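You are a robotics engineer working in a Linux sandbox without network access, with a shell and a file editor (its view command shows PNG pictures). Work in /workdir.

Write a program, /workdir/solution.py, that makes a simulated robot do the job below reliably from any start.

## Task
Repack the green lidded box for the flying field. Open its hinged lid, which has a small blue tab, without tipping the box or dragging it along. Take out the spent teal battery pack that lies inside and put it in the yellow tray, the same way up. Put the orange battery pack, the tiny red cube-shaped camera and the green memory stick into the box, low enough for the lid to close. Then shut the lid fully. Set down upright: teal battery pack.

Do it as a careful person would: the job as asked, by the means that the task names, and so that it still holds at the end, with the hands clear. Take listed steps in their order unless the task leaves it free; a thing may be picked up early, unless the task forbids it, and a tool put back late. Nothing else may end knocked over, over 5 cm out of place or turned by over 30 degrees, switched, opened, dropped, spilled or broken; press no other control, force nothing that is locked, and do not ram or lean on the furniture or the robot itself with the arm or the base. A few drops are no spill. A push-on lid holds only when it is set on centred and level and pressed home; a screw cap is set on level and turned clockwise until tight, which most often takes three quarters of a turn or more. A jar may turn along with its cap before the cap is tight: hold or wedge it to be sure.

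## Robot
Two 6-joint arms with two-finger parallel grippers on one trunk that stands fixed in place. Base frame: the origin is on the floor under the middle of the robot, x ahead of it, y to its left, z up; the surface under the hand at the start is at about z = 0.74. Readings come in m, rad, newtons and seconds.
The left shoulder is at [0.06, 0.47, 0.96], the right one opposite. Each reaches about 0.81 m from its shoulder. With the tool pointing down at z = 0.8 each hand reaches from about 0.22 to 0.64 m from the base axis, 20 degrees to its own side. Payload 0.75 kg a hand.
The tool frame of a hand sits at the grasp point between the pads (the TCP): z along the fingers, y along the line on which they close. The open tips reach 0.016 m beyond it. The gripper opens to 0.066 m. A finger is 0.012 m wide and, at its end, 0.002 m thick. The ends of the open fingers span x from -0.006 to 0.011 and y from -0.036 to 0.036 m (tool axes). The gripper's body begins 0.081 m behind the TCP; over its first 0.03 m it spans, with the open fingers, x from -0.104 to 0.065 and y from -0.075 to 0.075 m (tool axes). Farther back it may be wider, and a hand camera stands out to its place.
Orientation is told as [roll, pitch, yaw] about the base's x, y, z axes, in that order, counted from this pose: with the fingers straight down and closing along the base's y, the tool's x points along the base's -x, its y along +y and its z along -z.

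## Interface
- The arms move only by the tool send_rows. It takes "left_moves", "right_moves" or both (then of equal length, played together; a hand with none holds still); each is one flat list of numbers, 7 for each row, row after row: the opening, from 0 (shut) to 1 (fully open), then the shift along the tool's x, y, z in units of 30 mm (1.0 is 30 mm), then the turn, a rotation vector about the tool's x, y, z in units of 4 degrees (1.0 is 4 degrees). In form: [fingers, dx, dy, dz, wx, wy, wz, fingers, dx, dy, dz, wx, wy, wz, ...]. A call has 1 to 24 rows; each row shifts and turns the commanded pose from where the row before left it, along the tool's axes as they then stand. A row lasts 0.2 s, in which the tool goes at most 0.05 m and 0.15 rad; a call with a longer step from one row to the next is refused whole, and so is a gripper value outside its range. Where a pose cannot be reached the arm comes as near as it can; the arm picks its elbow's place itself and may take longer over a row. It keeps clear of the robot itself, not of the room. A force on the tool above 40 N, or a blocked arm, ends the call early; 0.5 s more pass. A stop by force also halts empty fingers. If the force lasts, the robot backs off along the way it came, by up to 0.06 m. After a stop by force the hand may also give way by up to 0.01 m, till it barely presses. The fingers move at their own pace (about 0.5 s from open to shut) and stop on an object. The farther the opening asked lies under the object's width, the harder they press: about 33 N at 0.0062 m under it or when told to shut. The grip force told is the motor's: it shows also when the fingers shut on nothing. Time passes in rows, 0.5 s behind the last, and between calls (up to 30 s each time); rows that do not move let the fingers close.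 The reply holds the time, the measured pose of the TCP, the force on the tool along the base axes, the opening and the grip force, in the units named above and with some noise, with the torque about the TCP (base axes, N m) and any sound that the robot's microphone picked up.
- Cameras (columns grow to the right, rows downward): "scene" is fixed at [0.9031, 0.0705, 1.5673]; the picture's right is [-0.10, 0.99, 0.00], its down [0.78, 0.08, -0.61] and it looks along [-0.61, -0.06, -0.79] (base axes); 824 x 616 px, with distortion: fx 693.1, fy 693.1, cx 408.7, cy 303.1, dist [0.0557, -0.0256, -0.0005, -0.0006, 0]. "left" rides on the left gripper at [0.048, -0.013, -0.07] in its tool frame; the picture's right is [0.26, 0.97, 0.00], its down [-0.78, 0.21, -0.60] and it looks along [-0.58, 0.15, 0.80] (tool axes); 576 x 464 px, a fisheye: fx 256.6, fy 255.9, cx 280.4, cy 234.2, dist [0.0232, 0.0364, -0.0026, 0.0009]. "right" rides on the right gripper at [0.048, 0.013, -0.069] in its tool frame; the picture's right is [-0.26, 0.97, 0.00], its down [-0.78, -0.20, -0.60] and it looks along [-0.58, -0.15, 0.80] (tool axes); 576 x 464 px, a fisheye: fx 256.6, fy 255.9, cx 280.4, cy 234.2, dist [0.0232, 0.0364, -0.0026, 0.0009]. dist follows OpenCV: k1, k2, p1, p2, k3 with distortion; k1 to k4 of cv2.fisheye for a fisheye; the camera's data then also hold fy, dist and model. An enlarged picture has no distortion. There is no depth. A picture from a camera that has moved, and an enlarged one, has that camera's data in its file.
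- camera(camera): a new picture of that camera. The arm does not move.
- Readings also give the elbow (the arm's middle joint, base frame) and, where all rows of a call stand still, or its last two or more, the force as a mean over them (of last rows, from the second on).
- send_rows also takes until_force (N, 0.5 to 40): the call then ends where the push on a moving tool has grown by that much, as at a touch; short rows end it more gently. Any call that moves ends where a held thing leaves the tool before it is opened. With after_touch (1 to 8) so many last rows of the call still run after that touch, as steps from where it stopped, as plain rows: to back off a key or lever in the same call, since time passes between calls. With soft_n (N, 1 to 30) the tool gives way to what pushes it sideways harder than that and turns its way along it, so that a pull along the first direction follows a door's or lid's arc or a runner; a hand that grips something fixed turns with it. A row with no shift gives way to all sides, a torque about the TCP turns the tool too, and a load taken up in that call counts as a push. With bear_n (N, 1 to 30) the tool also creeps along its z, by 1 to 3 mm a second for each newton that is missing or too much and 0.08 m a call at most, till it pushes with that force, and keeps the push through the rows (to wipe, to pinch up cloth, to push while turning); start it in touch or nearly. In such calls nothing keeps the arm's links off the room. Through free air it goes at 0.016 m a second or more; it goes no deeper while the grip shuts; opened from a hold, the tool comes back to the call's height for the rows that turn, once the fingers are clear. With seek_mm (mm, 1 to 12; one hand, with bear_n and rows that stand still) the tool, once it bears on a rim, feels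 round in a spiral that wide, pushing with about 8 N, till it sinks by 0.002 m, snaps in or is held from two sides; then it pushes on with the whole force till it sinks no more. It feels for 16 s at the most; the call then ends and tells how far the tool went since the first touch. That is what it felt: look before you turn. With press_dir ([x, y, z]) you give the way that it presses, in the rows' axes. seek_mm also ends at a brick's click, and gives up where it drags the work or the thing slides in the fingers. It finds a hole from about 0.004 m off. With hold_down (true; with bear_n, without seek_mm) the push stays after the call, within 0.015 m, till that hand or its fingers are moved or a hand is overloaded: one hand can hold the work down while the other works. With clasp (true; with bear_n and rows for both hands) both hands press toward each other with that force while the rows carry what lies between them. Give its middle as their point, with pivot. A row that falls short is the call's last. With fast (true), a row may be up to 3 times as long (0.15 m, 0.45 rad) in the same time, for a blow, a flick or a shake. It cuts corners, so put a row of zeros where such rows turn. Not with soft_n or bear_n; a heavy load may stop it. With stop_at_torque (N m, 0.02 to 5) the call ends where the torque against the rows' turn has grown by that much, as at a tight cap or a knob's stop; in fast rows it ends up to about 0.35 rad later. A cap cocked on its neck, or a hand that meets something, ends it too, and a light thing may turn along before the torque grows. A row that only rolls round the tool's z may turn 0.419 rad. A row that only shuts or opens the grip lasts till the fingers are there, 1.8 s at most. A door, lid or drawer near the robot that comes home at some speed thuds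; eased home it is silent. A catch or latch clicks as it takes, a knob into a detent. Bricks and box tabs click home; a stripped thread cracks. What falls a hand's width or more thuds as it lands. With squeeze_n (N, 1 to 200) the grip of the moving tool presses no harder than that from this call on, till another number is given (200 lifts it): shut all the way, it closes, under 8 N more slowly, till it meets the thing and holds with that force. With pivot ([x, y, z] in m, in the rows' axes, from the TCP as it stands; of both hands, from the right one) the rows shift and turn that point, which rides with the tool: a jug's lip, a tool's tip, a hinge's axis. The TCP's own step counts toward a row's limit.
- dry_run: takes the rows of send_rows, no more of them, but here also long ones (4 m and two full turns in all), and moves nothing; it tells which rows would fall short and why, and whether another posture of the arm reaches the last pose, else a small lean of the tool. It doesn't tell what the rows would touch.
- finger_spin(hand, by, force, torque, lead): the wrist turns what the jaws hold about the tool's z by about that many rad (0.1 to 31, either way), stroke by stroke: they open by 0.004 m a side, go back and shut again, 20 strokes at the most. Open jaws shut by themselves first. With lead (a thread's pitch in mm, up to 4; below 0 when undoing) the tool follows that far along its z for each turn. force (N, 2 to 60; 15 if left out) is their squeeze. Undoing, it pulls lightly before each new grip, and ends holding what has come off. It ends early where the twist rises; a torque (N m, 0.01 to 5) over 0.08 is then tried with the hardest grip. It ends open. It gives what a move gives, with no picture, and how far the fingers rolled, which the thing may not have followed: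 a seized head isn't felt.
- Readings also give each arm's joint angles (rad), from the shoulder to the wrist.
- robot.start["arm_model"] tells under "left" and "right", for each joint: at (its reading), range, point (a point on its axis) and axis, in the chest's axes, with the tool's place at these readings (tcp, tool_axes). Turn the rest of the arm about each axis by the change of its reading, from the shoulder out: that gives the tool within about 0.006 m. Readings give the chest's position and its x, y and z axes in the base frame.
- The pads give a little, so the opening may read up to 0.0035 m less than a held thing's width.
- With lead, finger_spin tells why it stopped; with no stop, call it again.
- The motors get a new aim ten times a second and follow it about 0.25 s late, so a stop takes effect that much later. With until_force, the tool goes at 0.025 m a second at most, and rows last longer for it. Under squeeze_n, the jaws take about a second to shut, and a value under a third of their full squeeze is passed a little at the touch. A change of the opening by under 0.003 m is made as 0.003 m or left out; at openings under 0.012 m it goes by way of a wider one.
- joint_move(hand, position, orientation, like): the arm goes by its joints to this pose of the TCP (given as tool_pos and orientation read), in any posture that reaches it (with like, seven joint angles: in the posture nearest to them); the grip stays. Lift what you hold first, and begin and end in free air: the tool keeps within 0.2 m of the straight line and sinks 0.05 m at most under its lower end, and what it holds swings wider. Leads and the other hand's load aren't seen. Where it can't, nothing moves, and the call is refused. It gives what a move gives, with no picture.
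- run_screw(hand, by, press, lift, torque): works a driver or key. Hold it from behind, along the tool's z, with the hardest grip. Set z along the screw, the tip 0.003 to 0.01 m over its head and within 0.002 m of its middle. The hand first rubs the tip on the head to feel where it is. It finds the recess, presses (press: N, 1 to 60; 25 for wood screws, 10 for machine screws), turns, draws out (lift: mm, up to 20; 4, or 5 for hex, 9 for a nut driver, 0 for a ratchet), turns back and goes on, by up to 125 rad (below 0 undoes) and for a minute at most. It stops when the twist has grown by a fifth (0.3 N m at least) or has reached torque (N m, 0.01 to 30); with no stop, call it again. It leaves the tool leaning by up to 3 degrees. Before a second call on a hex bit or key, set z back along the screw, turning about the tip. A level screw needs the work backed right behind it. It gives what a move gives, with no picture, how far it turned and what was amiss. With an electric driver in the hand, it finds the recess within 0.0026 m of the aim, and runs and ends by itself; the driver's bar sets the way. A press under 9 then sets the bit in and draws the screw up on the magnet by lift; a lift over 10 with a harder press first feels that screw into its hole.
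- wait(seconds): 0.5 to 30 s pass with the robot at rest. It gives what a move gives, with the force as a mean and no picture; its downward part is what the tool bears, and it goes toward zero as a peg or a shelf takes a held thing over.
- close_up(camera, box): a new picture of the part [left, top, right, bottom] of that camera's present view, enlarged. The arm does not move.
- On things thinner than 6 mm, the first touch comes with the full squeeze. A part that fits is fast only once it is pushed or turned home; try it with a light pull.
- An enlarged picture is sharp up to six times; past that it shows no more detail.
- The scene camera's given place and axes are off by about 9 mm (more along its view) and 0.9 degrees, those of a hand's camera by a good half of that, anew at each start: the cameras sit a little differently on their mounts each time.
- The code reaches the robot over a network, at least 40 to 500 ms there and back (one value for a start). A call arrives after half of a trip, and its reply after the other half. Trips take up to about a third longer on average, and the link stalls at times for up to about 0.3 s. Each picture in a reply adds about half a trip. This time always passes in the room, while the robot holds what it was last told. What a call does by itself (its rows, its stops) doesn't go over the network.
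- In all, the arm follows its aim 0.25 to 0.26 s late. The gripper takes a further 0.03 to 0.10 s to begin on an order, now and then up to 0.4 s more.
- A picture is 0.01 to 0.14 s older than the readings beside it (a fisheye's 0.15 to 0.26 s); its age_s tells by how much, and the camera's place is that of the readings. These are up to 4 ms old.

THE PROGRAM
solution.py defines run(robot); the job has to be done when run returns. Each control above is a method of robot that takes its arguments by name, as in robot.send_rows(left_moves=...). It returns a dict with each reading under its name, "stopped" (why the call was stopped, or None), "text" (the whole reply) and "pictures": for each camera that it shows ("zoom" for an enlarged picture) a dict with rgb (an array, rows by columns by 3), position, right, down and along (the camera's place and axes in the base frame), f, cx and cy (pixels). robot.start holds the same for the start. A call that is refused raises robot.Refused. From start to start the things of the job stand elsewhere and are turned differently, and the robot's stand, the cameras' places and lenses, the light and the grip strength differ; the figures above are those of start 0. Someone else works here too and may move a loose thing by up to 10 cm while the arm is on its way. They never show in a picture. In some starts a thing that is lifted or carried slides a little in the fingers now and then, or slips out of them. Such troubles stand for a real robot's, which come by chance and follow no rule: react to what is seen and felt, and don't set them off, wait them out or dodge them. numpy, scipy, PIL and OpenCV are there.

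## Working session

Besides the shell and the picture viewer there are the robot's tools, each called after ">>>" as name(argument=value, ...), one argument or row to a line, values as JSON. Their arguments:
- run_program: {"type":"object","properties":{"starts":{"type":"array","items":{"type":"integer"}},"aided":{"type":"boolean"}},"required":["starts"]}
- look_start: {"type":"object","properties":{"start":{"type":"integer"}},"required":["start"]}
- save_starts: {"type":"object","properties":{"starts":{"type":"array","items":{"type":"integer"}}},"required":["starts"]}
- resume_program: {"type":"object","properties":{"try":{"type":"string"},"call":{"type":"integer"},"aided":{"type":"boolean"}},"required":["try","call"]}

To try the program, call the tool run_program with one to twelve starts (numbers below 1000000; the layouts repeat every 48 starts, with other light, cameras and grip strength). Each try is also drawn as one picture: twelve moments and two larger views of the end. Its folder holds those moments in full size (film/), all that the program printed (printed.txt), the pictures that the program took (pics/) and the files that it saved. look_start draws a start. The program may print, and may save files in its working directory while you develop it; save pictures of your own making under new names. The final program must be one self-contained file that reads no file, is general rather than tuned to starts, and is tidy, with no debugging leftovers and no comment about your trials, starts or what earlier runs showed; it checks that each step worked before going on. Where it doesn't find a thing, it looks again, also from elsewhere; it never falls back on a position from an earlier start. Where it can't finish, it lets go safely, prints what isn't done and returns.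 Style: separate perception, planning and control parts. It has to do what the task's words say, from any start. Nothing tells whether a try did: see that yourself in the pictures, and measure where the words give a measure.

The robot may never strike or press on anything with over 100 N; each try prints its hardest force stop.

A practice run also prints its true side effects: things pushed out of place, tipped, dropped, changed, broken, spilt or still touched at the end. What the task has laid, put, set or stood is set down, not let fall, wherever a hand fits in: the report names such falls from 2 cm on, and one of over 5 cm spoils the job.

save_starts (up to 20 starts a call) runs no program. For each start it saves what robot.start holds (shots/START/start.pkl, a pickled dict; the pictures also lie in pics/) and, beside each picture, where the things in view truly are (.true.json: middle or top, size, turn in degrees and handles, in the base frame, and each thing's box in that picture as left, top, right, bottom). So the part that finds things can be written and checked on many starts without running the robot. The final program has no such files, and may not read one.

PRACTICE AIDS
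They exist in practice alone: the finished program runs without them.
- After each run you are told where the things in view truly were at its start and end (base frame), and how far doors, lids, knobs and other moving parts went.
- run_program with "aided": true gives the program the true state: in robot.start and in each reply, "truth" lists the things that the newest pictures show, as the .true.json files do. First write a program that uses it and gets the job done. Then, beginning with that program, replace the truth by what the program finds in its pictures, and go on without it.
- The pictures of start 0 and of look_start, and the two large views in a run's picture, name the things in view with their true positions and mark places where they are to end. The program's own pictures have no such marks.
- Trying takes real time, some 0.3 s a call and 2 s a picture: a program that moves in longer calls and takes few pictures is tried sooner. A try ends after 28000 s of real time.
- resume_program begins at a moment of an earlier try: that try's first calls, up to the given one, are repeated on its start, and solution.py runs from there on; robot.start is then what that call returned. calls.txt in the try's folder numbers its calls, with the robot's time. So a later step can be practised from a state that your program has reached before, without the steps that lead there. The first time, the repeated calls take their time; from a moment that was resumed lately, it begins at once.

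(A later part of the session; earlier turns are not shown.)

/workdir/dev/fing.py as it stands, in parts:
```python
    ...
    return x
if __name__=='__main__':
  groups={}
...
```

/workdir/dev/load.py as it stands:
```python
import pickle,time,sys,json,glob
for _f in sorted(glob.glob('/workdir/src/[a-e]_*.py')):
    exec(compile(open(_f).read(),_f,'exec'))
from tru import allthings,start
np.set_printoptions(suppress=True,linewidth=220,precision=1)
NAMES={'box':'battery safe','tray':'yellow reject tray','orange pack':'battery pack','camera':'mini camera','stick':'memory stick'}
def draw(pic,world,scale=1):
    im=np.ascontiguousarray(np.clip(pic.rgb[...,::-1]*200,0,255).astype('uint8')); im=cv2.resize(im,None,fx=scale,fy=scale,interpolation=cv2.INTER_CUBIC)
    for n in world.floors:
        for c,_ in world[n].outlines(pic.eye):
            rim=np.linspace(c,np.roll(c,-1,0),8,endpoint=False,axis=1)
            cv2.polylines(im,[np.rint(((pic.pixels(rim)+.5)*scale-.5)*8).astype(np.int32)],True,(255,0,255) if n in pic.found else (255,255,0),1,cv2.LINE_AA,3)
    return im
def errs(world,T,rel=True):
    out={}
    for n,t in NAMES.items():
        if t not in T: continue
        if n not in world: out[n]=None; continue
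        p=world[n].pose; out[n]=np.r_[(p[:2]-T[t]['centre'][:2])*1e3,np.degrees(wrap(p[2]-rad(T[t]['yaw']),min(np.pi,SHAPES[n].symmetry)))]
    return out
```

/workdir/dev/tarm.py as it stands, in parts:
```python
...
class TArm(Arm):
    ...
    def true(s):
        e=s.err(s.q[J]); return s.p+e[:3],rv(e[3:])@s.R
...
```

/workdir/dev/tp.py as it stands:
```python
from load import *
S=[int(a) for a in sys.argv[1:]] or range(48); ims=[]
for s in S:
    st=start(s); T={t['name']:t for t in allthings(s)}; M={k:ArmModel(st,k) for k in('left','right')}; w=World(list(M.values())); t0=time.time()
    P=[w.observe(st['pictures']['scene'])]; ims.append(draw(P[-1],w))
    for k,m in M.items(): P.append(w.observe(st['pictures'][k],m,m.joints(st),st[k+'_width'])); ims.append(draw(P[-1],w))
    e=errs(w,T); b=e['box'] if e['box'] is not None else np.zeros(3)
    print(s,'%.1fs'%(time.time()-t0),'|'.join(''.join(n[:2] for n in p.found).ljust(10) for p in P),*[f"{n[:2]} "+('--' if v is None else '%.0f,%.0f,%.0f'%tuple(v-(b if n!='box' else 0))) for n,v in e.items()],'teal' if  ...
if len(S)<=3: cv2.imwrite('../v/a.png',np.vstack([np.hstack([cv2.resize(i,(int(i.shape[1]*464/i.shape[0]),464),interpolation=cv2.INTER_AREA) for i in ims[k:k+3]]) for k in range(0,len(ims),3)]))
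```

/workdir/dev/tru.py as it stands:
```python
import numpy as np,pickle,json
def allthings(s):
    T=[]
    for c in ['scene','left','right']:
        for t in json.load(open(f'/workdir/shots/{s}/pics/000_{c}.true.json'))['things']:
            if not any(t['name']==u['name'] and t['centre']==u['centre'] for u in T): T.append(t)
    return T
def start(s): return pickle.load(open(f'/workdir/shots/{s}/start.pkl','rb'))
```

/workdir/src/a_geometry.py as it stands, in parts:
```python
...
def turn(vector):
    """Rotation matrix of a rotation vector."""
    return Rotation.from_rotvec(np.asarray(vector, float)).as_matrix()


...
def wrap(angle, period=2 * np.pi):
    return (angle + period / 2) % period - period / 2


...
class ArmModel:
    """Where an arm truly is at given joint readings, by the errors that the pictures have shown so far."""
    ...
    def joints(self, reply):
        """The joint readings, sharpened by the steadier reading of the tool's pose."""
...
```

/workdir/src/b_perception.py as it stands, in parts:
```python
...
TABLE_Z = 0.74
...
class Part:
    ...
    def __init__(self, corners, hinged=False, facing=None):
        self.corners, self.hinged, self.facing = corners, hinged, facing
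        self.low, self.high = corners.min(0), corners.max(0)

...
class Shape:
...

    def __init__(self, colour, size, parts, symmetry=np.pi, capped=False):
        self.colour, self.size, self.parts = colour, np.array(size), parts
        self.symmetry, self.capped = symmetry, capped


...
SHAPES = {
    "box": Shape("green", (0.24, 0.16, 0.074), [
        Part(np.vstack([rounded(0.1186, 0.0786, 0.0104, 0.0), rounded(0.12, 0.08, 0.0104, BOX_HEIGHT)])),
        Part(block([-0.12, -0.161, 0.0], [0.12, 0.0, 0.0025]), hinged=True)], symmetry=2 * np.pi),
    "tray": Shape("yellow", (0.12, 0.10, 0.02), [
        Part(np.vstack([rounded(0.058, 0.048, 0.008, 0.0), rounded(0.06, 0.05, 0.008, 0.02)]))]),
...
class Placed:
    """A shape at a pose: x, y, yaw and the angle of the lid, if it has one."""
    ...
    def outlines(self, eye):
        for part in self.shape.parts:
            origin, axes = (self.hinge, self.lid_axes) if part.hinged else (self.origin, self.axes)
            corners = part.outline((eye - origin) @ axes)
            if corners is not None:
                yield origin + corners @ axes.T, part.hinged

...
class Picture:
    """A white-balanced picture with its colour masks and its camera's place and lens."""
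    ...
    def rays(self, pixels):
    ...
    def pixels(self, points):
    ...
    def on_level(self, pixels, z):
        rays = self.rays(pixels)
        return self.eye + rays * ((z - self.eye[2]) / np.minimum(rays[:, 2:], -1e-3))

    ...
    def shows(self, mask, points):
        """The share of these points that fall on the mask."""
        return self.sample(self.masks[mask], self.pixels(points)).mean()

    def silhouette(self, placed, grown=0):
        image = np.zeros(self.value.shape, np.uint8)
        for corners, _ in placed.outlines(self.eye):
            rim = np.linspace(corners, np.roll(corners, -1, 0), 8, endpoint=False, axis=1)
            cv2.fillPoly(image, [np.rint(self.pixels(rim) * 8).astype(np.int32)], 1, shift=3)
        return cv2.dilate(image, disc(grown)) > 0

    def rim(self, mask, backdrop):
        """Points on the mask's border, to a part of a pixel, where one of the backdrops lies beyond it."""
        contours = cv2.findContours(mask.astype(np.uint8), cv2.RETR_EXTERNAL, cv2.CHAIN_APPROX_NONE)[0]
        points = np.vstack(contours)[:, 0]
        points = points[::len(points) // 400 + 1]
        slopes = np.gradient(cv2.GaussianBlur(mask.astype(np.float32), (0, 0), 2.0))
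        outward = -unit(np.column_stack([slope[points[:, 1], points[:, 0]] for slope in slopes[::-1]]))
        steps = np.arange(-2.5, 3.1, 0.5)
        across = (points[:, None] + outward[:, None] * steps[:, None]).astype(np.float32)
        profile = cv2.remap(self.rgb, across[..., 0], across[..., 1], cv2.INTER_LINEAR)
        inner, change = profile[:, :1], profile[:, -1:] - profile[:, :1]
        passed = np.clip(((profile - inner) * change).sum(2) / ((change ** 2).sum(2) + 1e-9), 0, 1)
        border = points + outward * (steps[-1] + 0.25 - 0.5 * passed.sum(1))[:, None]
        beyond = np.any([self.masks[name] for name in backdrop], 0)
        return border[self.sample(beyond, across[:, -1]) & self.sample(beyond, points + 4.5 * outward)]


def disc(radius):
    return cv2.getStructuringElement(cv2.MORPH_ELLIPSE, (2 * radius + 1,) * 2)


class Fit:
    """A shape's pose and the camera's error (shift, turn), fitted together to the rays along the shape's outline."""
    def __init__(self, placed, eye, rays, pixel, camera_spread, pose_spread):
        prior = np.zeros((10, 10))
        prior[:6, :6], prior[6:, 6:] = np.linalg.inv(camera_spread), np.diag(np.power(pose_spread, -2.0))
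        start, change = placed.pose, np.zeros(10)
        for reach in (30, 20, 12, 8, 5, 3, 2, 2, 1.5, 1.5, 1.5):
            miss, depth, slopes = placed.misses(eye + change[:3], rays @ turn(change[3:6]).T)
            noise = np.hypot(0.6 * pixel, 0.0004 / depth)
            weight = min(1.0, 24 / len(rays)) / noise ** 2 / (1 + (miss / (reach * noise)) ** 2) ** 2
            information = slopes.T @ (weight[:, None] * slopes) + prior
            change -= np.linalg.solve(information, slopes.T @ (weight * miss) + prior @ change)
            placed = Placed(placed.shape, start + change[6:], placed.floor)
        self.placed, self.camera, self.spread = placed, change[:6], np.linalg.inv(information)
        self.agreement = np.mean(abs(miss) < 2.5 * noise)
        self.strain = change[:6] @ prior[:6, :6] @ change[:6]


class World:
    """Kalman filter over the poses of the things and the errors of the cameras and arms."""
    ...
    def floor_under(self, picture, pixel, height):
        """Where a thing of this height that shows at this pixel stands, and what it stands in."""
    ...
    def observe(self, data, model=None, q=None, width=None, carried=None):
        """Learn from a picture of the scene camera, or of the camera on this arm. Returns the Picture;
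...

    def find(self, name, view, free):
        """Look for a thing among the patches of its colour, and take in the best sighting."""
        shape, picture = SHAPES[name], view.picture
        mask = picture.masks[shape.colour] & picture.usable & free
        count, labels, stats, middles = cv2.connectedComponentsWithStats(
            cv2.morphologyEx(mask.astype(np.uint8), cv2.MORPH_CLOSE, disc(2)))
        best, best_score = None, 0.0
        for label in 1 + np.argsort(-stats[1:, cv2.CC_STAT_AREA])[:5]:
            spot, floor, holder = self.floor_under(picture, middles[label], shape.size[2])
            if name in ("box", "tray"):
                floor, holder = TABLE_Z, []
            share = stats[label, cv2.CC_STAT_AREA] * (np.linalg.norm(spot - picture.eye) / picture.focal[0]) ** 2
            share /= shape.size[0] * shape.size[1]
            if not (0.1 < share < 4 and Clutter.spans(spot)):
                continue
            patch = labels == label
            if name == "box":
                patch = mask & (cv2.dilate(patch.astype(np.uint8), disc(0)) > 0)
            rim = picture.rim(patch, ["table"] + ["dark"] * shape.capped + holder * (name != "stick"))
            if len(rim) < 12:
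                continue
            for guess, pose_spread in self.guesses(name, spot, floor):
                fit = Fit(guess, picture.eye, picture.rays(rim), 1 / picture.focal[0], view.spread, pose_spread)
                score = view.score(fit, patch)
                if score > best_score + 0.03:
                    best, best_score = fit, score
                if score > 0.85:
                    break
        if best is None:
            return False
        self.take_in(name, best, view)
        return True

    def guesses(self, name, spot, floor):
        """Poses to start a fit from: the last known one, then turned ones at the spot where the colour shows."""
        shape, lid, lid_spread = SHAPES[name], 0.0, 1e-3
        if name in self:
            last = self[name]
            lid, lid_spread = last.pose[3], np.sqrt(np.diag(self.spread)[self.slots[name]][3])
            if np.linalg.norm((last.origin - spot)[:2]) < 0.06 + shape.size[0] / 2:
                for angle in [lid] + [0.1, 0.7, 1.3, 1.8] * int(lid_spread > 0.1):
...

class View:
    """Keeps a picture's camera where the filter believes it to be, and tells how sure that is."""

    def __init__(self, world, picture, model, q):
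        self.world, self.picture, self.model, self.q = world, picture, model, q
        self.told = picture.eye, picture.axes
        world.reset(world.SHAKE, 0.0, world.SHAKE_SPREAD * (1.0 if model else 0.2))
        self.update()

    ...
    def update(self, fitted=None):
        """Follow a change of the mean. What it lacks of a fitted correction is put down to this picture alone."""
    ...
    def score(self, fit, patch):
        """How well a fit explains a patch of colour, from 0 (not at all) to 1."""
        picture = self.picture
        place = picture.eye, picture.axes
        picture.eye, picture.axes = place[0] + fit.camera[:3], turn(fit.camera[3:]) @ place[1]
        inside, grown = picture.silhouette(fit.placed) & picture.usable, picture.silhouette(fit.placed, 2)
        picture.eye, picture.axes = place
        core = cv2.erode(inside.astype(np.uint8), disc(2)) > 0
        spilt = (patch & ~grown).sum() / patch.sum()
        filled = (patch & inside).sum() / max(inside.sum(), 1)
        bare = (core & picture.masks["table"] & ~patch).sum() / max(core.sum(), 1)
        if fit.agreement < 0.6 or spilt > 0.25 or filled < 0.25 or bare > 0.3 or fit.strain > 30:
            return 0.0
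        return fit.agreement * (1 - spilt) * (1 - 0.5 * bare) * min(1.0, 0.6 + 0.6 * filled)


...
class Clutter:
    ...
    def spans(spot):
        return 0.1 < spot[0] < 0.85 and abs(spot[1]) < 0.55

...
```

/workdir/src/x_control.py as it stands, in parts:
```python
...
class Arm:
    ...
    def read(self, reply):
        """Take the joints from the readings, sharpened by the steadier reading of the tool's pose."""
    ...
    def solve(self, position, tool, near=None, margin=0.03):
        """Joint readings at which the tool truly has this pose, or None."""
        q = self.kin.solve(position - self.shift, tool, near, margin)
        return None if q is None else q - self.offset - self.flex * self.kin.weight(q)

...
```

View /workdir/v/a.png

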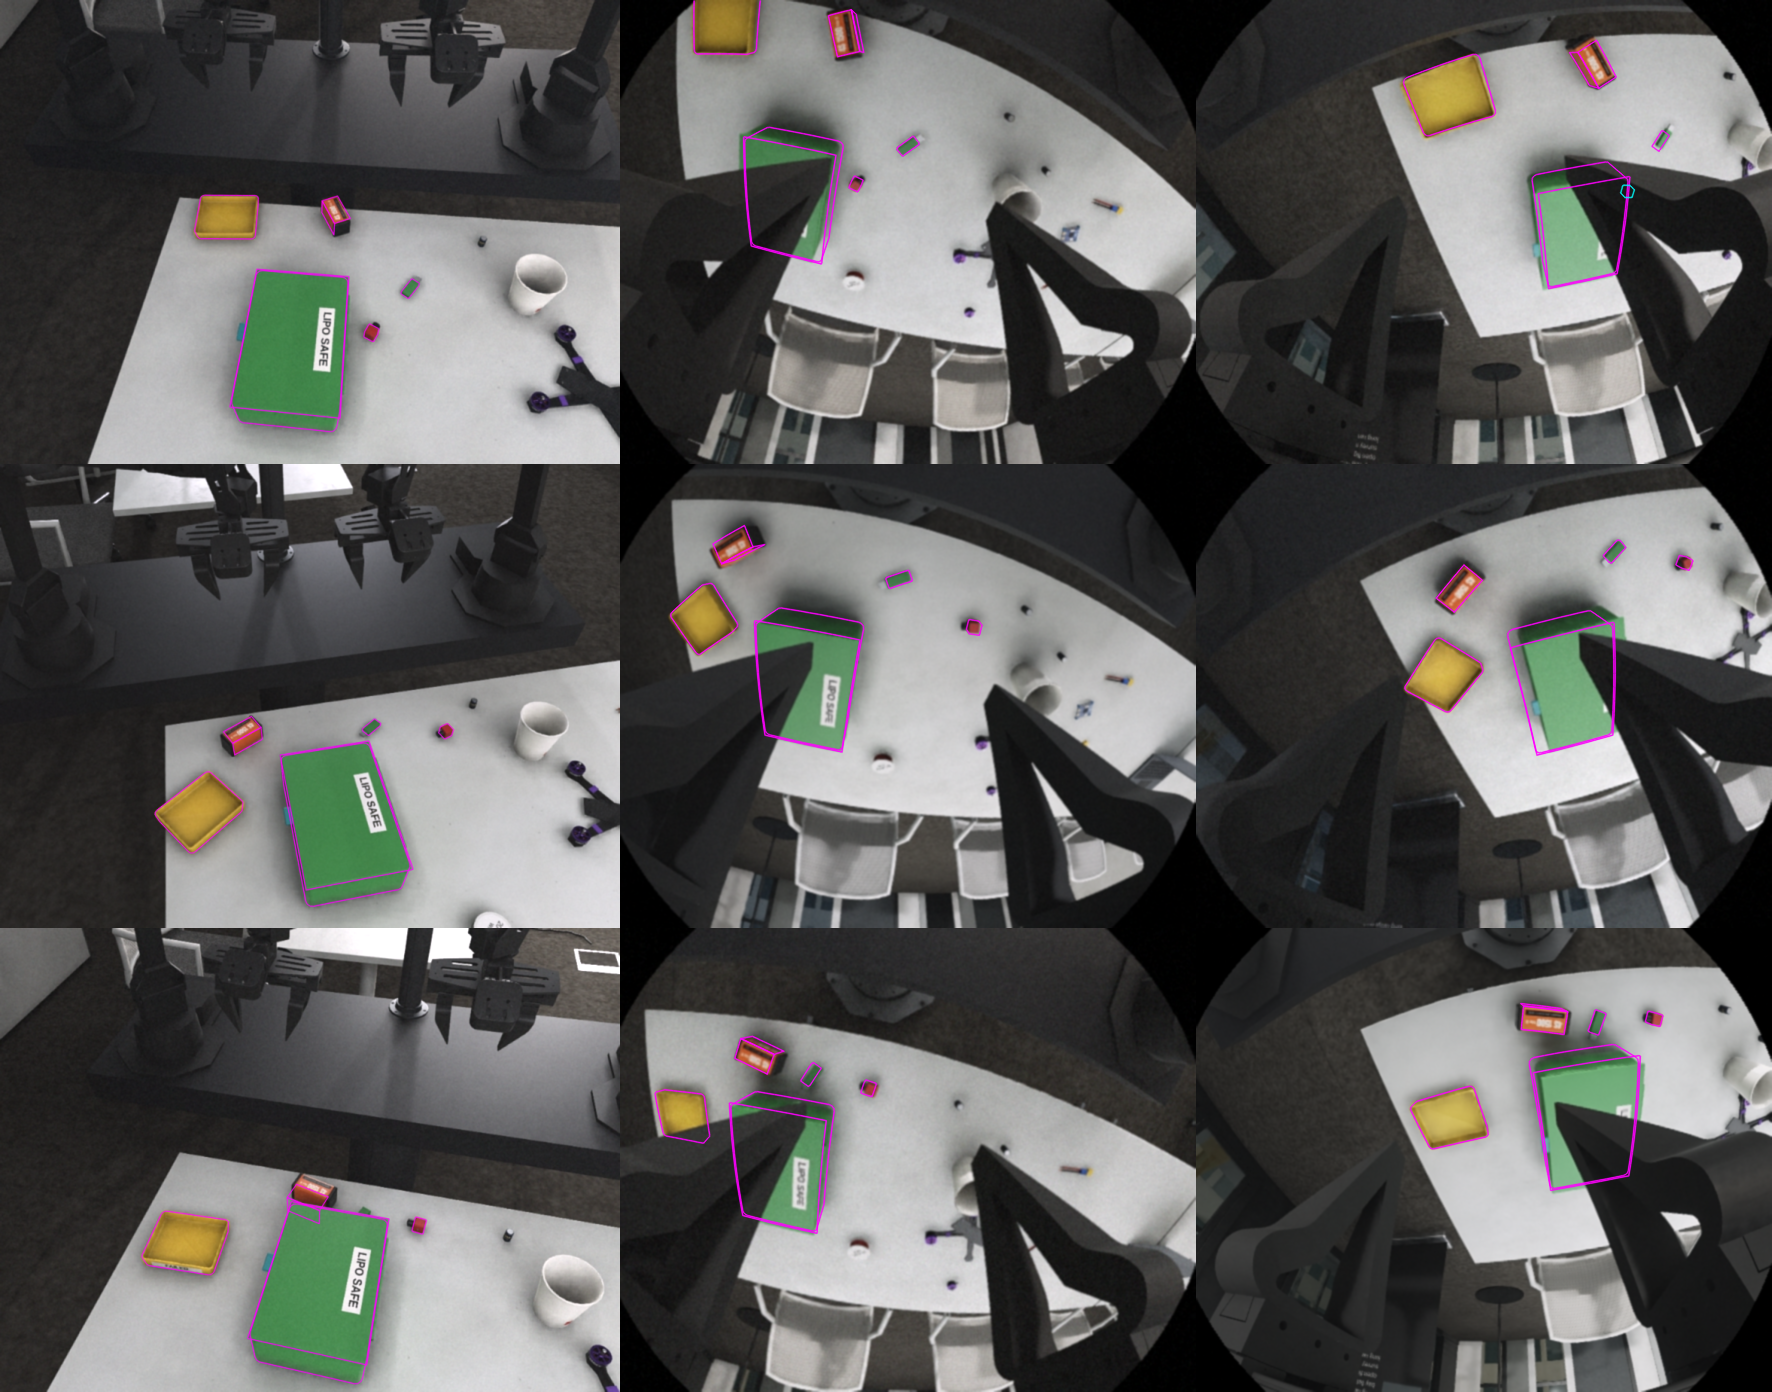

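```bash
cd /workdir/dev; python tp.py
```

```text
0 0.8s botrorstca|botrorstca|botrorst   bo -7,6,-1 tr -14,-3,-2 or -3,4,-1 ca 7,-12,17 st 10,-7,-2 
1 0.7s botrorstca|botrorstca|botrca     bo -28,157,83 tr 11,-67,-85 or 27,-167,-86 ca 26,44,-41 st 36,-172,-84 
2 0.6s botrorstca|botrorstca|botrorstca bo 9,-16,2 tr 5,-5,-1 or 3,-0,-3 ca -4,4,-5 st -3,1,-2 
3 0.7s botrorstca|botrorstca|botrst     bo -17,-4,-0 tr 9,-4,-1 or 14,-4,-1 ca 13,-10,-1 st 271,-196,30 
4 0.6s botrorstca|botrorstca|botrorstca bo -5,-11,-0 tr -0,-1,-2 or 13,-1,-0 ca 17,-1,-0 st 29,-2,-4 
5 0.7s botrorstca|trorstca  |botrorst   bo 1,13,0 tr -9,-6,1 or -11,-3,-1 ca -7,19,3 st -16,-5,-0 
6 0.8s botrorst  |botrorstca|botrorstca bo -18,-1,0 tr 32,-0,3 or 21,-2,0 ca 14,-5,6 st 19,-7,4 
7 0.6s botrorstca|botrorstca|botrorstca bo 8,-10,1 tr 7,17,1 or 2,10,1 ca -19,14,-43 st -13,15,2 
8 0.9s botrstca  |trorstca  |botrca     bo 17,99,65 tr 4,-40,-78 or -19,-115,-65 ca 60,92,-88 st -22,-100,-66 
9 0.7s botrorstca|botrorstca|botrorstca bo -5,-4,-0 tr -9,-9,6 or -22,-9,5 ca -35,-14,-27 st -45,-8,6 
10 0.6s botrorstca|botrorstca|botrorst   bo -7,-16,-0 tr 9,10,2 or 7,9,2 ca 13,10,3 st 12,7,0 
11 0.7s botrorstca|botrorstca|botrorstca bo -7,3,-0 tr -3,-5,1 or -2,-8,1 ca -2,-8,9 st -11,-7,0 
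12 0.7s botrorstca|trorstca  |botrorstca bo 15,-2,-1 tr -15,-5,1 or -15,-8,1 ca -15,-0,22 st -9,-0,1 
13 0.7s botrorca  |botrorstca|botrorstca bo -1,-20,1 tr 6,6,-2 or 8,8,-3 ca 11,12,-9 st 4,9,-1 
14 0.7s botrorstca|botrorstca|botrorstca bo 1,-15,0 tr -7,17,-1 or -3,18,-2 ca 0,24,28 st 1,28,-2 
15 0.7s botrorstca|botrorstca|botrorstca bo 5,7,-0 tr 1,-12,3 or -3,-14,1 ca -11,-18,-23 st -13,-19,2 
16 0.7s botrorstca|boorstca  |trorstca   bo -3,5,1 tr 8,-6,-1 or 5,-8,-1 ca -1,-17,6 st 7,-11,1 
17 0.7s botrorstca|          |botrorstca bo -16,4,-0 tr -2,10,-5 or -12,-9,30 ca 22,15,-11 st 30,9,-5 
18 0.7s botrstca  |botrorstca|botrorstca bo -9,-9,-0 tr 7,-4,0 or 5,-1,-2 ca 3,-5,-3 st 5,-10,1 
19 0.6s botrorstca|botrorstca|botrorst   bo -12,14,-0 tr 19,-15,3 or 13,-16,-0 ca 15,4,2 st 6,-19,4 
20 0.7s botrorca  |botrorstca|botrorca   bo -12,-2,1 tr 23,-8,3 or 12,-15,2 ca 3,-16,8 st -7,-8,1 
21 0.7s botrorstca|botrorstca|botrorstca bo -15,1,0 tr -3,5,-1 or 3,2,-2 ca 5,0,4 st 1,-1,-2 
22 0.7s botrstca  |botrorstca|botrorstca bo 8,-4,-0 tr -19,-14,-1 or -10,-9,-3 ca 1,-2,-10 st -6,-1,-1 
23 0.7s botrorstca|trorstca  |trorstca   bo -7,7,-1 tr 70,8,5 or 42,4,4 ca 15,5,-12 st 29,8,6 
24 0.6s botrorstca|botrorca  |botror     bo -5,6,1 tr 3,-15,-0 or 2,-12,-2 ca 5,-13,1 st -7,2,-1 
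25 0.7s botrorstca|boorstca  |botrorstca bo -9,-8,-0 tr 0,-0,-0 or 2,3,-0 ca 2,7,-13 st -5,3,-0 
26 0.6s botrorstca|botrorstca|botror     bo 5,-5,-0 tr 6,0,1 or 11,-2,1 ca -0,-4,7 st 0,-2,2 
27 0.7s botrorstca|botrorstca|botrstca   bo 7,-3,2 tr 6,1,-1 or -8,3,1 ca -8,2,5 st -2,1,-1 
28 0.8s botrorstca|trorstca  |botrorstca bo 5,-19,-0 tr -7,11,-2 or 2,17,-3 ca 13,18,42 st 10,16,-2 
29 0.6s botrorca  |botrorstca|botrorst   bo -7,-1,-0 tr -9,-18,-2 or 1,-15,-2 ca 9,-14,-0 st 9,-10,-3 
30 0.6s botrorstca|botrorstca|botrorstca bo -10,-6,0 tr 7,5,-0 or 6,5,0 ca 1,11,-2 st 4,2,2 
31 0.6s botrstca  |botrorstca|botrorstca bo -6,-15,1 tr -2,-1,-1 or -2,1,-3 ca -7,1,13 st -3,-5,1 
32 0.6s botrorstca|botrorstca|botrorstca bo -12,-7,0 tr 4,3,0 or 4,5,0 ca -3,-2,8 st -5,-7,-1 
33 0.6s botrorstca|botrorstca|botrorstca bo -10,-12,0 tr -1,9,-0 or -1,10,-1 ca 1,10,-1 st 1,3,-0 
34 0.7s botrorca  |trorstca  |botrorstca bo 0,-10,0 tr 4,-1,0 or -3,-2,-2 ca -8,-7,-12 st -8,-3,-1 
35 0.8s botrorstca|botrortestca|botrorstca bo -14,6,1 tr 9,2,1 or 7,-5,3 ca 4,1,0 st 1,-2,1 teal
36 0.7s botrstca  |botrorstca|botrorst   bo -1,2,-0 tr -10,-8,-1 or -6,-2,-2 ca 17,5,5 st -3,4,-1 
37 0.8s botrorstca|botrorstca|botrorstca bo -4,-15,1 tr 2,-1,1 or 2,7,-2 ca 1,14,7 st 10,16,-1 
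38 0.6s botrorstca|botrorstca|botrorstca bo -0,-2,-0 tr -8,12,4 or -14,9,4 ca -26,13,10 st -23,6,4 
39 0.6s botrorstca|botrorstca|botrorstca bo -9,-6,0 tr 10,-0,3 or 2,-1,3 ca -5,2,1 st 1,2,0 
40 0.6s botrorstca|botrorstca|botr       bo -1,11,-0 tr -6,-11,0 or 12,-25,6 ca -6,-21,-15 st 0,-20,5 
41 0.7s botrorstca|trorstca  |botrorst   bo -10,14,-0 tr 6,-19,3 or -2,-27,3 ca 9,3,-2 st -5,-24,2 
42 0.6s botrorstca|botrorstca|botrorstca bo -8,-6,-1 tr 2,-3,2 or 3,-4,3 ca -2,-1,5 st -5,-6,3 
43 0.6s botrorstca|botrorstca|botr       bo -8,-4,1 tr 2,6,-1 or 25,-5,6 ca -6,0,0 st 13,-11,7 
44 0.6s botrorstca|bo        |botrorstca bo 23,-8,-0 tr -19,7,-1 or -14,8,-1 ca -15,8,-10 st -7,5,-0 
45 0.6s botrorstca|botrorstca|botrorstca bo -1,-10,0 tr 3,-10,-1 or 3,-6,-2 ca 0,-5,-22 st -0,-10,-1 
46 0.7s botrorstca|botrorstca|botrorstca bo -4,-1,0 tr 10,1,2 or 1,-5,-1 ca 2,-9,1 st -0,-9,0 
47 0.6s botrorstca|botrorstca|trorstca   bo 5,4,0 tr 2,-4,0 or 1,-3,2 ca -16,-14,-7 st 2,-8,2 
```

```bash
cd /workdir; python - <<'E'
s=open('src/b_perception.py').read()
a=s.index('    def find(self, name, view, free):'); b=s.index('class View:')
s=s[:a]+'''    def find(self, name, view, free):
        """Look for a thing among the patches of its colour, and take in the best sighting."""
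        shape, picture = SHAPES[name], view.picture
        sightings = []
        for patch, middle in picture.patches(picture.masks[shape.colour] & free, shape, merge=name == "box"):
            spot, floor, holder = self.floor_under(picture, middle, shape.size[2])
            if name in ("box", "tray"):
                floor, holder = TABLE_Z, []
            rim = picture.rim(patch, ["table"] + ["dark"] * shape.capped + holder)
            if len(rim) < 12 or shape.colour in holder:
                continue
            for guess, pose_spread, familiar in self.guesses(name, spot, floor):
                fit = Fit(guess, picture.eye, picture.rays(rim), 1 / picture.focal[0], view.spread, pose_spread)
                score, filled = view.score(fit, patch)
                if score > 0:
                    sightings.append((score + 0.1 * familiar, filled, fit))
                if score > 0.85:
                    break
        for score, filled, fit in sorted(sightings, key=lambda sighting: -sighting[0])[:3]:
            if self.take_in(name, fit, view, convincing=score > 0.7 and filled > 0.55):
                return True
        return False

    def guesses(self, name, spot, floor):
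        """Poses to start a fit from: the last known one, then turned ones at the spot where the colour shows."""
        shape, yaw, lid, lid_spread = SHAPES[name], 0.0, 0.0, 1e-3
        if name in self:
            x, y, yaw, lid = self[name].pose
            lid_spread = np.sqrt(np.diag(self.spread)[self.slots[name]][3])
            if np.hypot(x - spot[0], y - spot[1]) < 0.06 + shape.size[0] / 2:
                for angle in [lid] + [0.1, 0.7, 1.3, 1.8] * int(lid_spread > 0.1):
                    yield Placed(shape, [x, y, yaw, angle], floor), [0.03, 0.03, 0.3, lid_spread], True
        for turned in np.arange(0, min(shape.symmetry, np.pi), np.pi / 4):
            yield Placed(shape, [*spot[:2], yaw + turned, lid], floor), [0.03, 0.03, 0.5, lid_spread], False

    def absorb(self, fit, slopes, spread):
        """Hand what a fit found out about the camera on to all that the camera's place depends on."""
        gain = self.spread @ slopes.T @ np.linalg.inv(spread)
        self.mean += gain @ fit.camera
        self.spread -= gain @ (spread - fit.spread[:6, :6]) @ gain.T
        return gain

    def take_in(self, name, fit, view, convincing):
        """Merge a sighting with what was known of the thing. One that does not agree with it counts only
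        if it is convincing; then the thing has been moved."""
        new, old = self.slots["sighting"], self.slots[name]
        before = self.mean.copy(), self.spread.copy()
        gain = self.absorb(fit, view.slopes, view.spread)
        view.update(fit.camera)
        self.mean[new], self.spread[:, new] = fit.placed.pose, gain @ fit.spread[:6, 6:]
        self.spread[new] = self.spread[:, new].T
        self.spread[new, new] = fit.spread[6:, 6:]
        accepted = name in self and self.merge(new, old, SHAPES[name]) or convincing
        if accepted:
            self.mean[old], self.spread[old] = self.mean[new], self.spread[new]
            self.spread[:, old] = self.spread[:, new]
            self.floors[name] = fit.placed.floor
        else:
            self.mean[:], self.spread = before
        view.update()
        return accepted

    def merge(self, new, old, shape):
        """Tell the filter that two poses are one, unless they lie too far apart for that."""
        slopes = np.eye(len(self.mean))[new][:3] - np.eye(len(self.mean))[old][:3]
        gap = slopes @ self.mean
        gap[2] = wrap(gap[2], min(shape.symmetry, np.pi))
        self.mean[new][2] = self.mean[old][2] + gap[2]
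        slack = shape.slack * np.array([1, 1, 2 / shape.size[0]])
        gap_spread = slopes @ self.spread @ slopes.T + np.diag(slack ** 2)
        if gap @ np.linalg.solve(gap_spread, gap) > 20:
            return False
        gain = self.spread @ slopes.T @ np.linalg.inv(gap_spread)
        self.mean -= gain @ gap
        self.spread -= gain @ gap_spread @ gain.T
        return True


'''+s[b:]
s=s.replace('''    def __init__(self, colour, size, parts, symmetry=np.pi, capped=False):
        self.colour, self.size, self.parts = colour, np.array(size), parts
        self.symmetry, self.capped = symmetry, capped''','''    def __init__(self, colour, size, parts, symmetry=np.pi, capped=False, slack=0.0008):
        self.colour, self.size, self.parts = colour, np.array(size), parts
        self.symmetry, self.capped, self.slack = symmetry, capped, slack''')
s=s.replace("hinged=True)], symmetry=2 * np.pi),","hinged=True)], symmetry=2 * np.pi, slack=0.0002),")
s=s.replace('''    def rim(self, mask, backdrop):''','''    def patches(self, mask, shape, merge):
        """The patches of a mask that are on the table and about large enough to be this shape, with their middles."""
        closed = cv2.morphologyEx((mask & self.usable).astype(np.uint8), cv2.MORPH_CLOSE, disc(2))
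        _, labels, stats, middles = cv2.connectedComponentsWithStats(closed)
        chosen = []
        for label in 1 + np.argsort(-stats[1:, cv2.CC_STAT_AREA])[:6]:
            spot = self.on_level(middles[label], TABLE_Z + shape.size[2])[0]
            area = stats[label, cv2.CC_STAT_AREA] * (np.linalg.norm(spot - self.eye) / self.focal[0]) ** 2
            if 0.06 < area / shape.size[:2].prod() < 5 and Clutter.spans(spot):
                chosen.append(label)
        if merge and chosen:
            return [(np.isin(labels, chosen), np.average(middles[chosen], 0, stats[chosen, cv2.CC_STAT_AREA]))]
        return [(labels == label, middles[label]) for label in chosen]

    def rim(self, mask, backdrop):''')
s=s.replace("weight = min(1.0, 24 / len(rays))","weight = min(0.25, 24 / len(rays))")
s=s.replace("""fit.strain > 30:
            return 0.0
        return fit.agreement * (1 - spilt) * (1 - 0.5 * bare) * min(1.0, 0.6 + 0.6 * filled)""","""fit.strain > 30:
            return 0.0, filled
        return fit.agreement * (1 - spilt) * (1 - 0.5 * bare) * min(1.0, 0.6 + 0.6 * filled), filled""")
s=s.replace('"""How well a fit explains a patch of colour, from 0 (not at all) to 1."""','"""How well a fit explains a patch of colour, from 0 (not at all) to 1, and how much of it the patch fills."""')
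open('src/b_perception.py','w').write(s)
E
cd dev; python tp.py
```

```text
0 0.8s botrorstca|botrorstca|botrorst   bo -7,1,-0 tr -6,2,-0 or -2,4,-1 ca 5,-1,7 st 6,-0,-0 
1 0.7s botrstca  |botrorstca|botrorca   bo -0,-15,-0 tr -4,-3,-0 or -1,1,-0 ca 1,4,1 st 8,-4,-0 
2 0.7s botrstca  |botrorstca|botrorstca bo 3,-12,0 tr -1,-4,-0 or 1,-0,-1 ca -5,-2,-5 st -6,1,0 
3 0.6s botrca    |botrorstca|botr       bo -6,-10,0 tr -1,-5,0 or 2,-1,-3 ca 0,-7,-5 st -4,-2,-1 
4 0.7s botrorstca|botrorstca|botrorstca bo -6,-13,-1 tr -4,1,0 or -0,2,2 ca -3,4,1 st 7,-0,-0 
5 0.8s boorstca  |botrorstca|botrorst   bo 1,6,0 tr -3,-3,0 or -1,-1,-1 ca 2,7,1 st -5,-3,-1 
6 0.8s botror    |botrorst  |botrorst   bo -11,-1,-0 tr -0,-2,0 or -2,0,-1 ca -- st -1,-6,-0 
7 0.6s botrorstca|botrorstca|botrorstca bo 12,-9,1 tr 1,-2,-0 or 0,-2,-1 ca -4,1,-1 st -5,3,-0 
8 0.8s botrstca  |trstca    |botrorst   bo -3,-5,-0 tr -3,-4,-0 or -3,2,-1 ca -21,45,-2 st -5,8,-1 
9 0.8s botrstca  |botrorstca|botrorstca bo -6,-1,1 tr 3,-7,1 or 2,-4,-0 ca 0,-7,3 st -7,3,0 
10 0.6s botrorstca|botrorstca|botrorst   bo -5,-12,-1 tr -2,2,1 or -0,3,-0 ca 8,5,4 st 4,1,-0 
11 0.7s botrorstca|botrorstca|botrorstca bo -8,-3,-0 tr -4,-2,-0 or -1,-1,-1 ca 4,-0,4 st -6,-1,-1 
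12 0.7s botrorstca|botrorstca|botrorstca bo 11,-4,-1 tr -6,2,1 or -1,5,-0 ca -2,6,-0 st 4,10,1 
13 0.8s botrca    |botrorstca|botrorstca bo 1,-12,0 tr 1,-1,-0 or -1,0,-2 ca 0,4,-2 st -6,1,-0 
14 0.7s botrorstca|botrorstca|botrorstca bo -4,-7,-0 tr -2,1,0 or -1,2,-0 ca -0,5,2 st 2,7,-0 
15 0.7s botrorstca|botrorstca|botrorstca bo 1,5,0 tr -1,-0,0 or 0,-0,-1 ca -0,-5,1 st -6,-4,0 
16 0.7s botrstca  |boorstca  |botrorstca bo -6,2,1 tr 6,-6,0 or 2,-6,0 ca -0,-3,-1 st 4,-8,-0 
17 0.6s botrorstca|          |botrstca   bo -14,-4,-1 tr -7,1,0 or -4,-1,1 ca 2,5,-7 st 4,5,0 
18 0.7s botrst    |botrorst  |botrorst   bo -4,-12,-0 tr -3,-3,-0 or -3,2,-2 ca -- st -1,-7,0 
19 0.7s botrorca  |botrorstca|botrorst   bo -7,5,-0 tr -4,-6,-0 or -3,-3,-2 ca -0,7,-1 st 0,-6,-0 
20 0.8s botrca    |botrorstca|botrorstca bo -5,-5,1 tr 3,-2,0 or 0,-2,-0 ca -1,1,4 st -4,-9,1 
21 0.7s botrorst  |botrorst  |botrorstca bo -8,-3,-0 tr -3,1,0 or -1,1,-0 ca -6,-0,-0 st -6,-1,-0 
22 0.8s botrstca  |botrorstca|botrorstca bo 4,-5,-0 tr -4,-1,1 or -2,1,-1 ca -0,-2,-7 st -3,7,0 
23 0.8s botrorst  |trorst    |trorst     bo -16,12,-0 tr 81,-38,2 or 59,-26,-0 ca -- st 55,-32,3 
24 0.6s botrorstca|botrorca  |botror     bo 1,-2,0 tr -2,-3,-0 or -1,-1,-2 ca -2,-1,-0 st -5,2,-0 
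25 0.7s botrstca  |bostca    |botrstca   bo -3,-8,-0 tr -1,-2,-0 or -- ca 0,-4,-8 st -8,-2,-0 
26 0.6s botrorstca|botrorstca|botror     bo 6,-5,-0 tr -1,-1,0 or -0,-1,0 ca 5,-0,6 st 2,-6,-0 
27 0.7s botrstca  |botrstca  |botrstca   bo 11,-5,1 tr 3,-1,-0 or -- ca -6,-7,7 st 2,-1,-0 
28 0.7s boorstca  |botrorstca|botrorstca bo 4,-9,-0 tr -3,-1,-0 or -1,2,-1 ca 5,4,0 st 4,1,0 
29 0.8s botrca    |botrorstca|botrorst   bo -6,-5,0 tr 1,-3,1 or -1,-2,-1 ca 3,0,-8 st 3,1,-1 
30 0.8s botrst    |botrorstca|botrorstca bo -8,-4,1 tr 4,-3,0 or -1,-2,0 ca -8,-1,-28 st -5,-8,0 
31 0.7s botrst    |botrorstca|botrorstca bo -8,-13,-0 tr -3,-1,0 or -1,2,-3 ca -4,-3,7 st -2,-5,2 
32 0.7s botrorstca|botrorstca|botrorstca bo -9,-8,0 tr 1,-1,-0 or -0,-1,0 ca -7,2,3 st -8,-4,-0 
33 0.6s botrstca  |botrorstca|botrorstca bo -7,-4,1 tr 2,-1,0 or -1,-3,-1 ca 1,2,4 st -0,-8,0 
34 0.9s botr      |trorstca  |botrorst   bo -0,-17,1 tr 2,-1,0 or -0,-1,-2 ca -7,17,-3 st -6,-1,-1 
35 0.8s botrorstca|botrorstca|botrorstca bo -18,2,1 tr 3,-4,-0 or 1,-7,1 ca 2,-5,-2 st 1,-8,0 
36 1.3s botrstca  |botrorstca|botrorst   bo -1,-2,-0 tr -3,-4,-0 or -2,-0,0 ca 5,1,1 st -2,4,0 
37 0.8s boorstca  |botrorstca|botrorstca bo -2,-14,0 tr -2,-3,0 or -2,-1,-1 ca -7,-2,11 st 3,2,-0 
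38 0.5s botrorstca|botrorstca|botrorstca bo 1,2,-0 tr -2,1,1 or 0,2,0 ca 5,-1,2 st -5,1,0 
39 0.6s botrstca  |botrorstca|botrorstca bo -6,-7,0 tr 1,-2,1 or -1,-0,1 ca -3,4,1 st 3,4,-1 
40 0.5s botrorstca|botrorstca|botr       bo -6,11,0 tr -1,-6,0 or -0,-1,1 ca -4,0,-9 st -3,6,0 
41 0.7s botrorst  |trorstca  |botrorst   bo -5,-4,-0 tr -1,-3,0 or -2,-0,0 ca -3,-0,1 st 3,3,-0 
42 0.7s botrorstca|botrorstca|botrorstca bo -3,-4,1 tr -1,-2,-0 or 1,-2,1 ca 3,-1,4 st -5,-6,0 
43 0.7s botrorstca|botrorstca|botror     bo -5,-9,2 tr 2,-6,-1 or 1,-4,-0 ca -9,-2,-2 st -1,-7,-0 
44 0.5s botrorstca|bo        |botrorstca bo 15,-2,-0 tr -3,-3,1 or -1,-2,0 ca -6,-1,-8 st 2,-5,1 
45 0.8s botrstca  |botrstca  |botrorstca bo -5,-13,0 tr 0,-3,0 or -1,-0,-2 ca -4,4,8 st -5,-4,-0 
46 0.7s botrorstca|botrorstca|botrorstca bo -3,6,0 tr -0,-3,1 or -6,2,-2 ca -5,-0,-10 st -8,-5,0 
47 0.7s botrstca  |botrorstca|trorstca   bo 2,-4,1 tr 5,-2,-0 or -0,-4,0 ca -1,-3,1 st 2,-8,1 
```

```bash
cd /workdir/dev; cat > dbg.py <<'E'
from load import *
LOG=[]
_rim=Picture.rim
def rim(self,mask,bd):
    r=_rim(self,mask,bd); self._last=(mask,r); return r
Picture.rim=rim
_sc=View.score
def score(self,fit,patch):
    r=_sc(self,fit,patch); p=self.picture
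    place=p.eye,p.axes; p.eye,p.axes=place[0]+fit.camera[:3],turn(fit.camera[3:])@place[1]
    ol=[p.pixels(np.linspace(c,np.roll(c,-1,0),8,endpoint=False,axis=1)) for c,_ in fit.placed.outlines(p.eye)]
    grown=p.silhouette(fit.placed,2); p.eye,p.axes=place
    name=[n for n in SHAPES if SHAPES[n] is fit.placed.shape][0]
    LOG.append(dict(name=name,pic=p,score=r,agree=fit.agreement,strain=fit.strain,ol=ol,patch=patch,rim=p._last[1],spilt=(patch&~grown).sum()/patch.sum())); return r
View.score=score
def crop(pic,name,centre=None,size=300):
    L=[e for e in LOG if e['pic'] is pic and e['name']==name]
    if L:
        e=max(L,key=lambda e:(e['score'][0],e['patch'].sum(),e['agree'])); m=e['patch']
        if centre is not None:
            L=[e for e in L if np.linalg.norm(np.argwhere(e['patch']).mean(0)[::-1]-centre)<40 or name=='box']
            if L: e=max(L,key=lambda e:(e['score'][0],e['agree'])); m=e['patch']
    if not L: e=None; m=pic.masks[SHAPES[name].colour]; c=np.array(centre); h=30
    else:
        ys,xs=np.nonzero(m); c=np.array([xs.min()+xs.max(),ys.min()+ys.max()])/2; h=max(np.ptp(xs),np.ptp(ys))*.6+8
    k=size/(2*h); M=np.array([[k,0,size/2-k*c[0]],[0,k,size/2-k*c[1]]])
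    im=cv2.warpAffine(np.ascontiguousarray(np.clip(pic.rgb[...,::-1]*230,0,255).astype('uint8')),M,(size,size),flags=cv2.INTER_CUBIC)
    mm=cv2.warpAffine(m.astype('uint8'),M,(size,size),flags=cv2.INTER_NEAREST)
    cv2.drawContours(im,cv2.findContours(mm,cv2.RETR_LIST,cv2.CHAIN_APPROX_NONE)[0],-1,(255,255,255),1)
    if e:
        for o in e['ol']: cv2.polylines(im,[np.rint((o*k+M[:,2])*8).astype(np.int32)],True,(255,0,255),1,cv2.LINE_AA,3)
        for r in e['rim']: cv2.circle(im,tuple(np.rint(r*k+M[:,2]).astype(int).tolist()),1,(0,255,255),-1)
        cv2.putText(im,'s%.2f f%.2f a%.2f sp%.2f st%.0f'%(*e['score'],e['agree'],e['spilt'],e['strain']),(2,14),0,.45,(255,255,0),1)
    return im
def sheet(ims,n=6,f='../v/a.png'):
    ims=ims+[np.zeros_like(ims[0])]*(-len(ims)%n); cv2.imwrite(f,np.vstack([np.hstack(ims[i:i+n]) for i in range(0,len(ims),n)]))
if __name__=='__main__':
    ims=[]
    for a in sys.argv[1:]:
        s,c,n=a.split(','); s=int(s); st=start(s); n=[k for k in SHAPES if k.startswith(n)][0]
        M={k:ArmModel(st,k) for k in('left','right')}; w=World(list(M.values()))
        P={'s':w.observe(st['pictures']['scene'])}
        for k,m in M.items(): P[k[0]]=w.observe(st['pictures'][k],m,m.joints(st),st[k+'_width'])
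        T={t['name']:t for t in json.load(open(f'../shots/{s}/pics/000_{dict(s="scene",l="left",r="right")[c]}.true.json'))['things']}
        b=T.get(NAMES[n],{}).get('box'); cen=np.reshape(b,(2,2)).mean(0) if b else P[c].pixels({t['name']:t for t in allthings(s)}[NAMES[n]]['centre'])[0]
        im=crop(P[c],n,cen); cv2.putText(im,a,(2,294),0,.5,(255,255,0),1); ims.append(im)
    sheet(ims)
E
python dbg.py 6,s,ca 6,l,ca 18,l,ca 23,s,ca 23,l,ca 30,s,ca 25,s,or 25,l,or 27,l,or 27,r,or 16,s,or 45,l,or 8,l,bo 17,l,bo 23,l,bo 23,r,bo 34,l,bo 47,r,bo 5,s,tr 28,s,tr 44,l,tr 19,s,st 6,s,st 3,r,st
```

```text
(no output)
```

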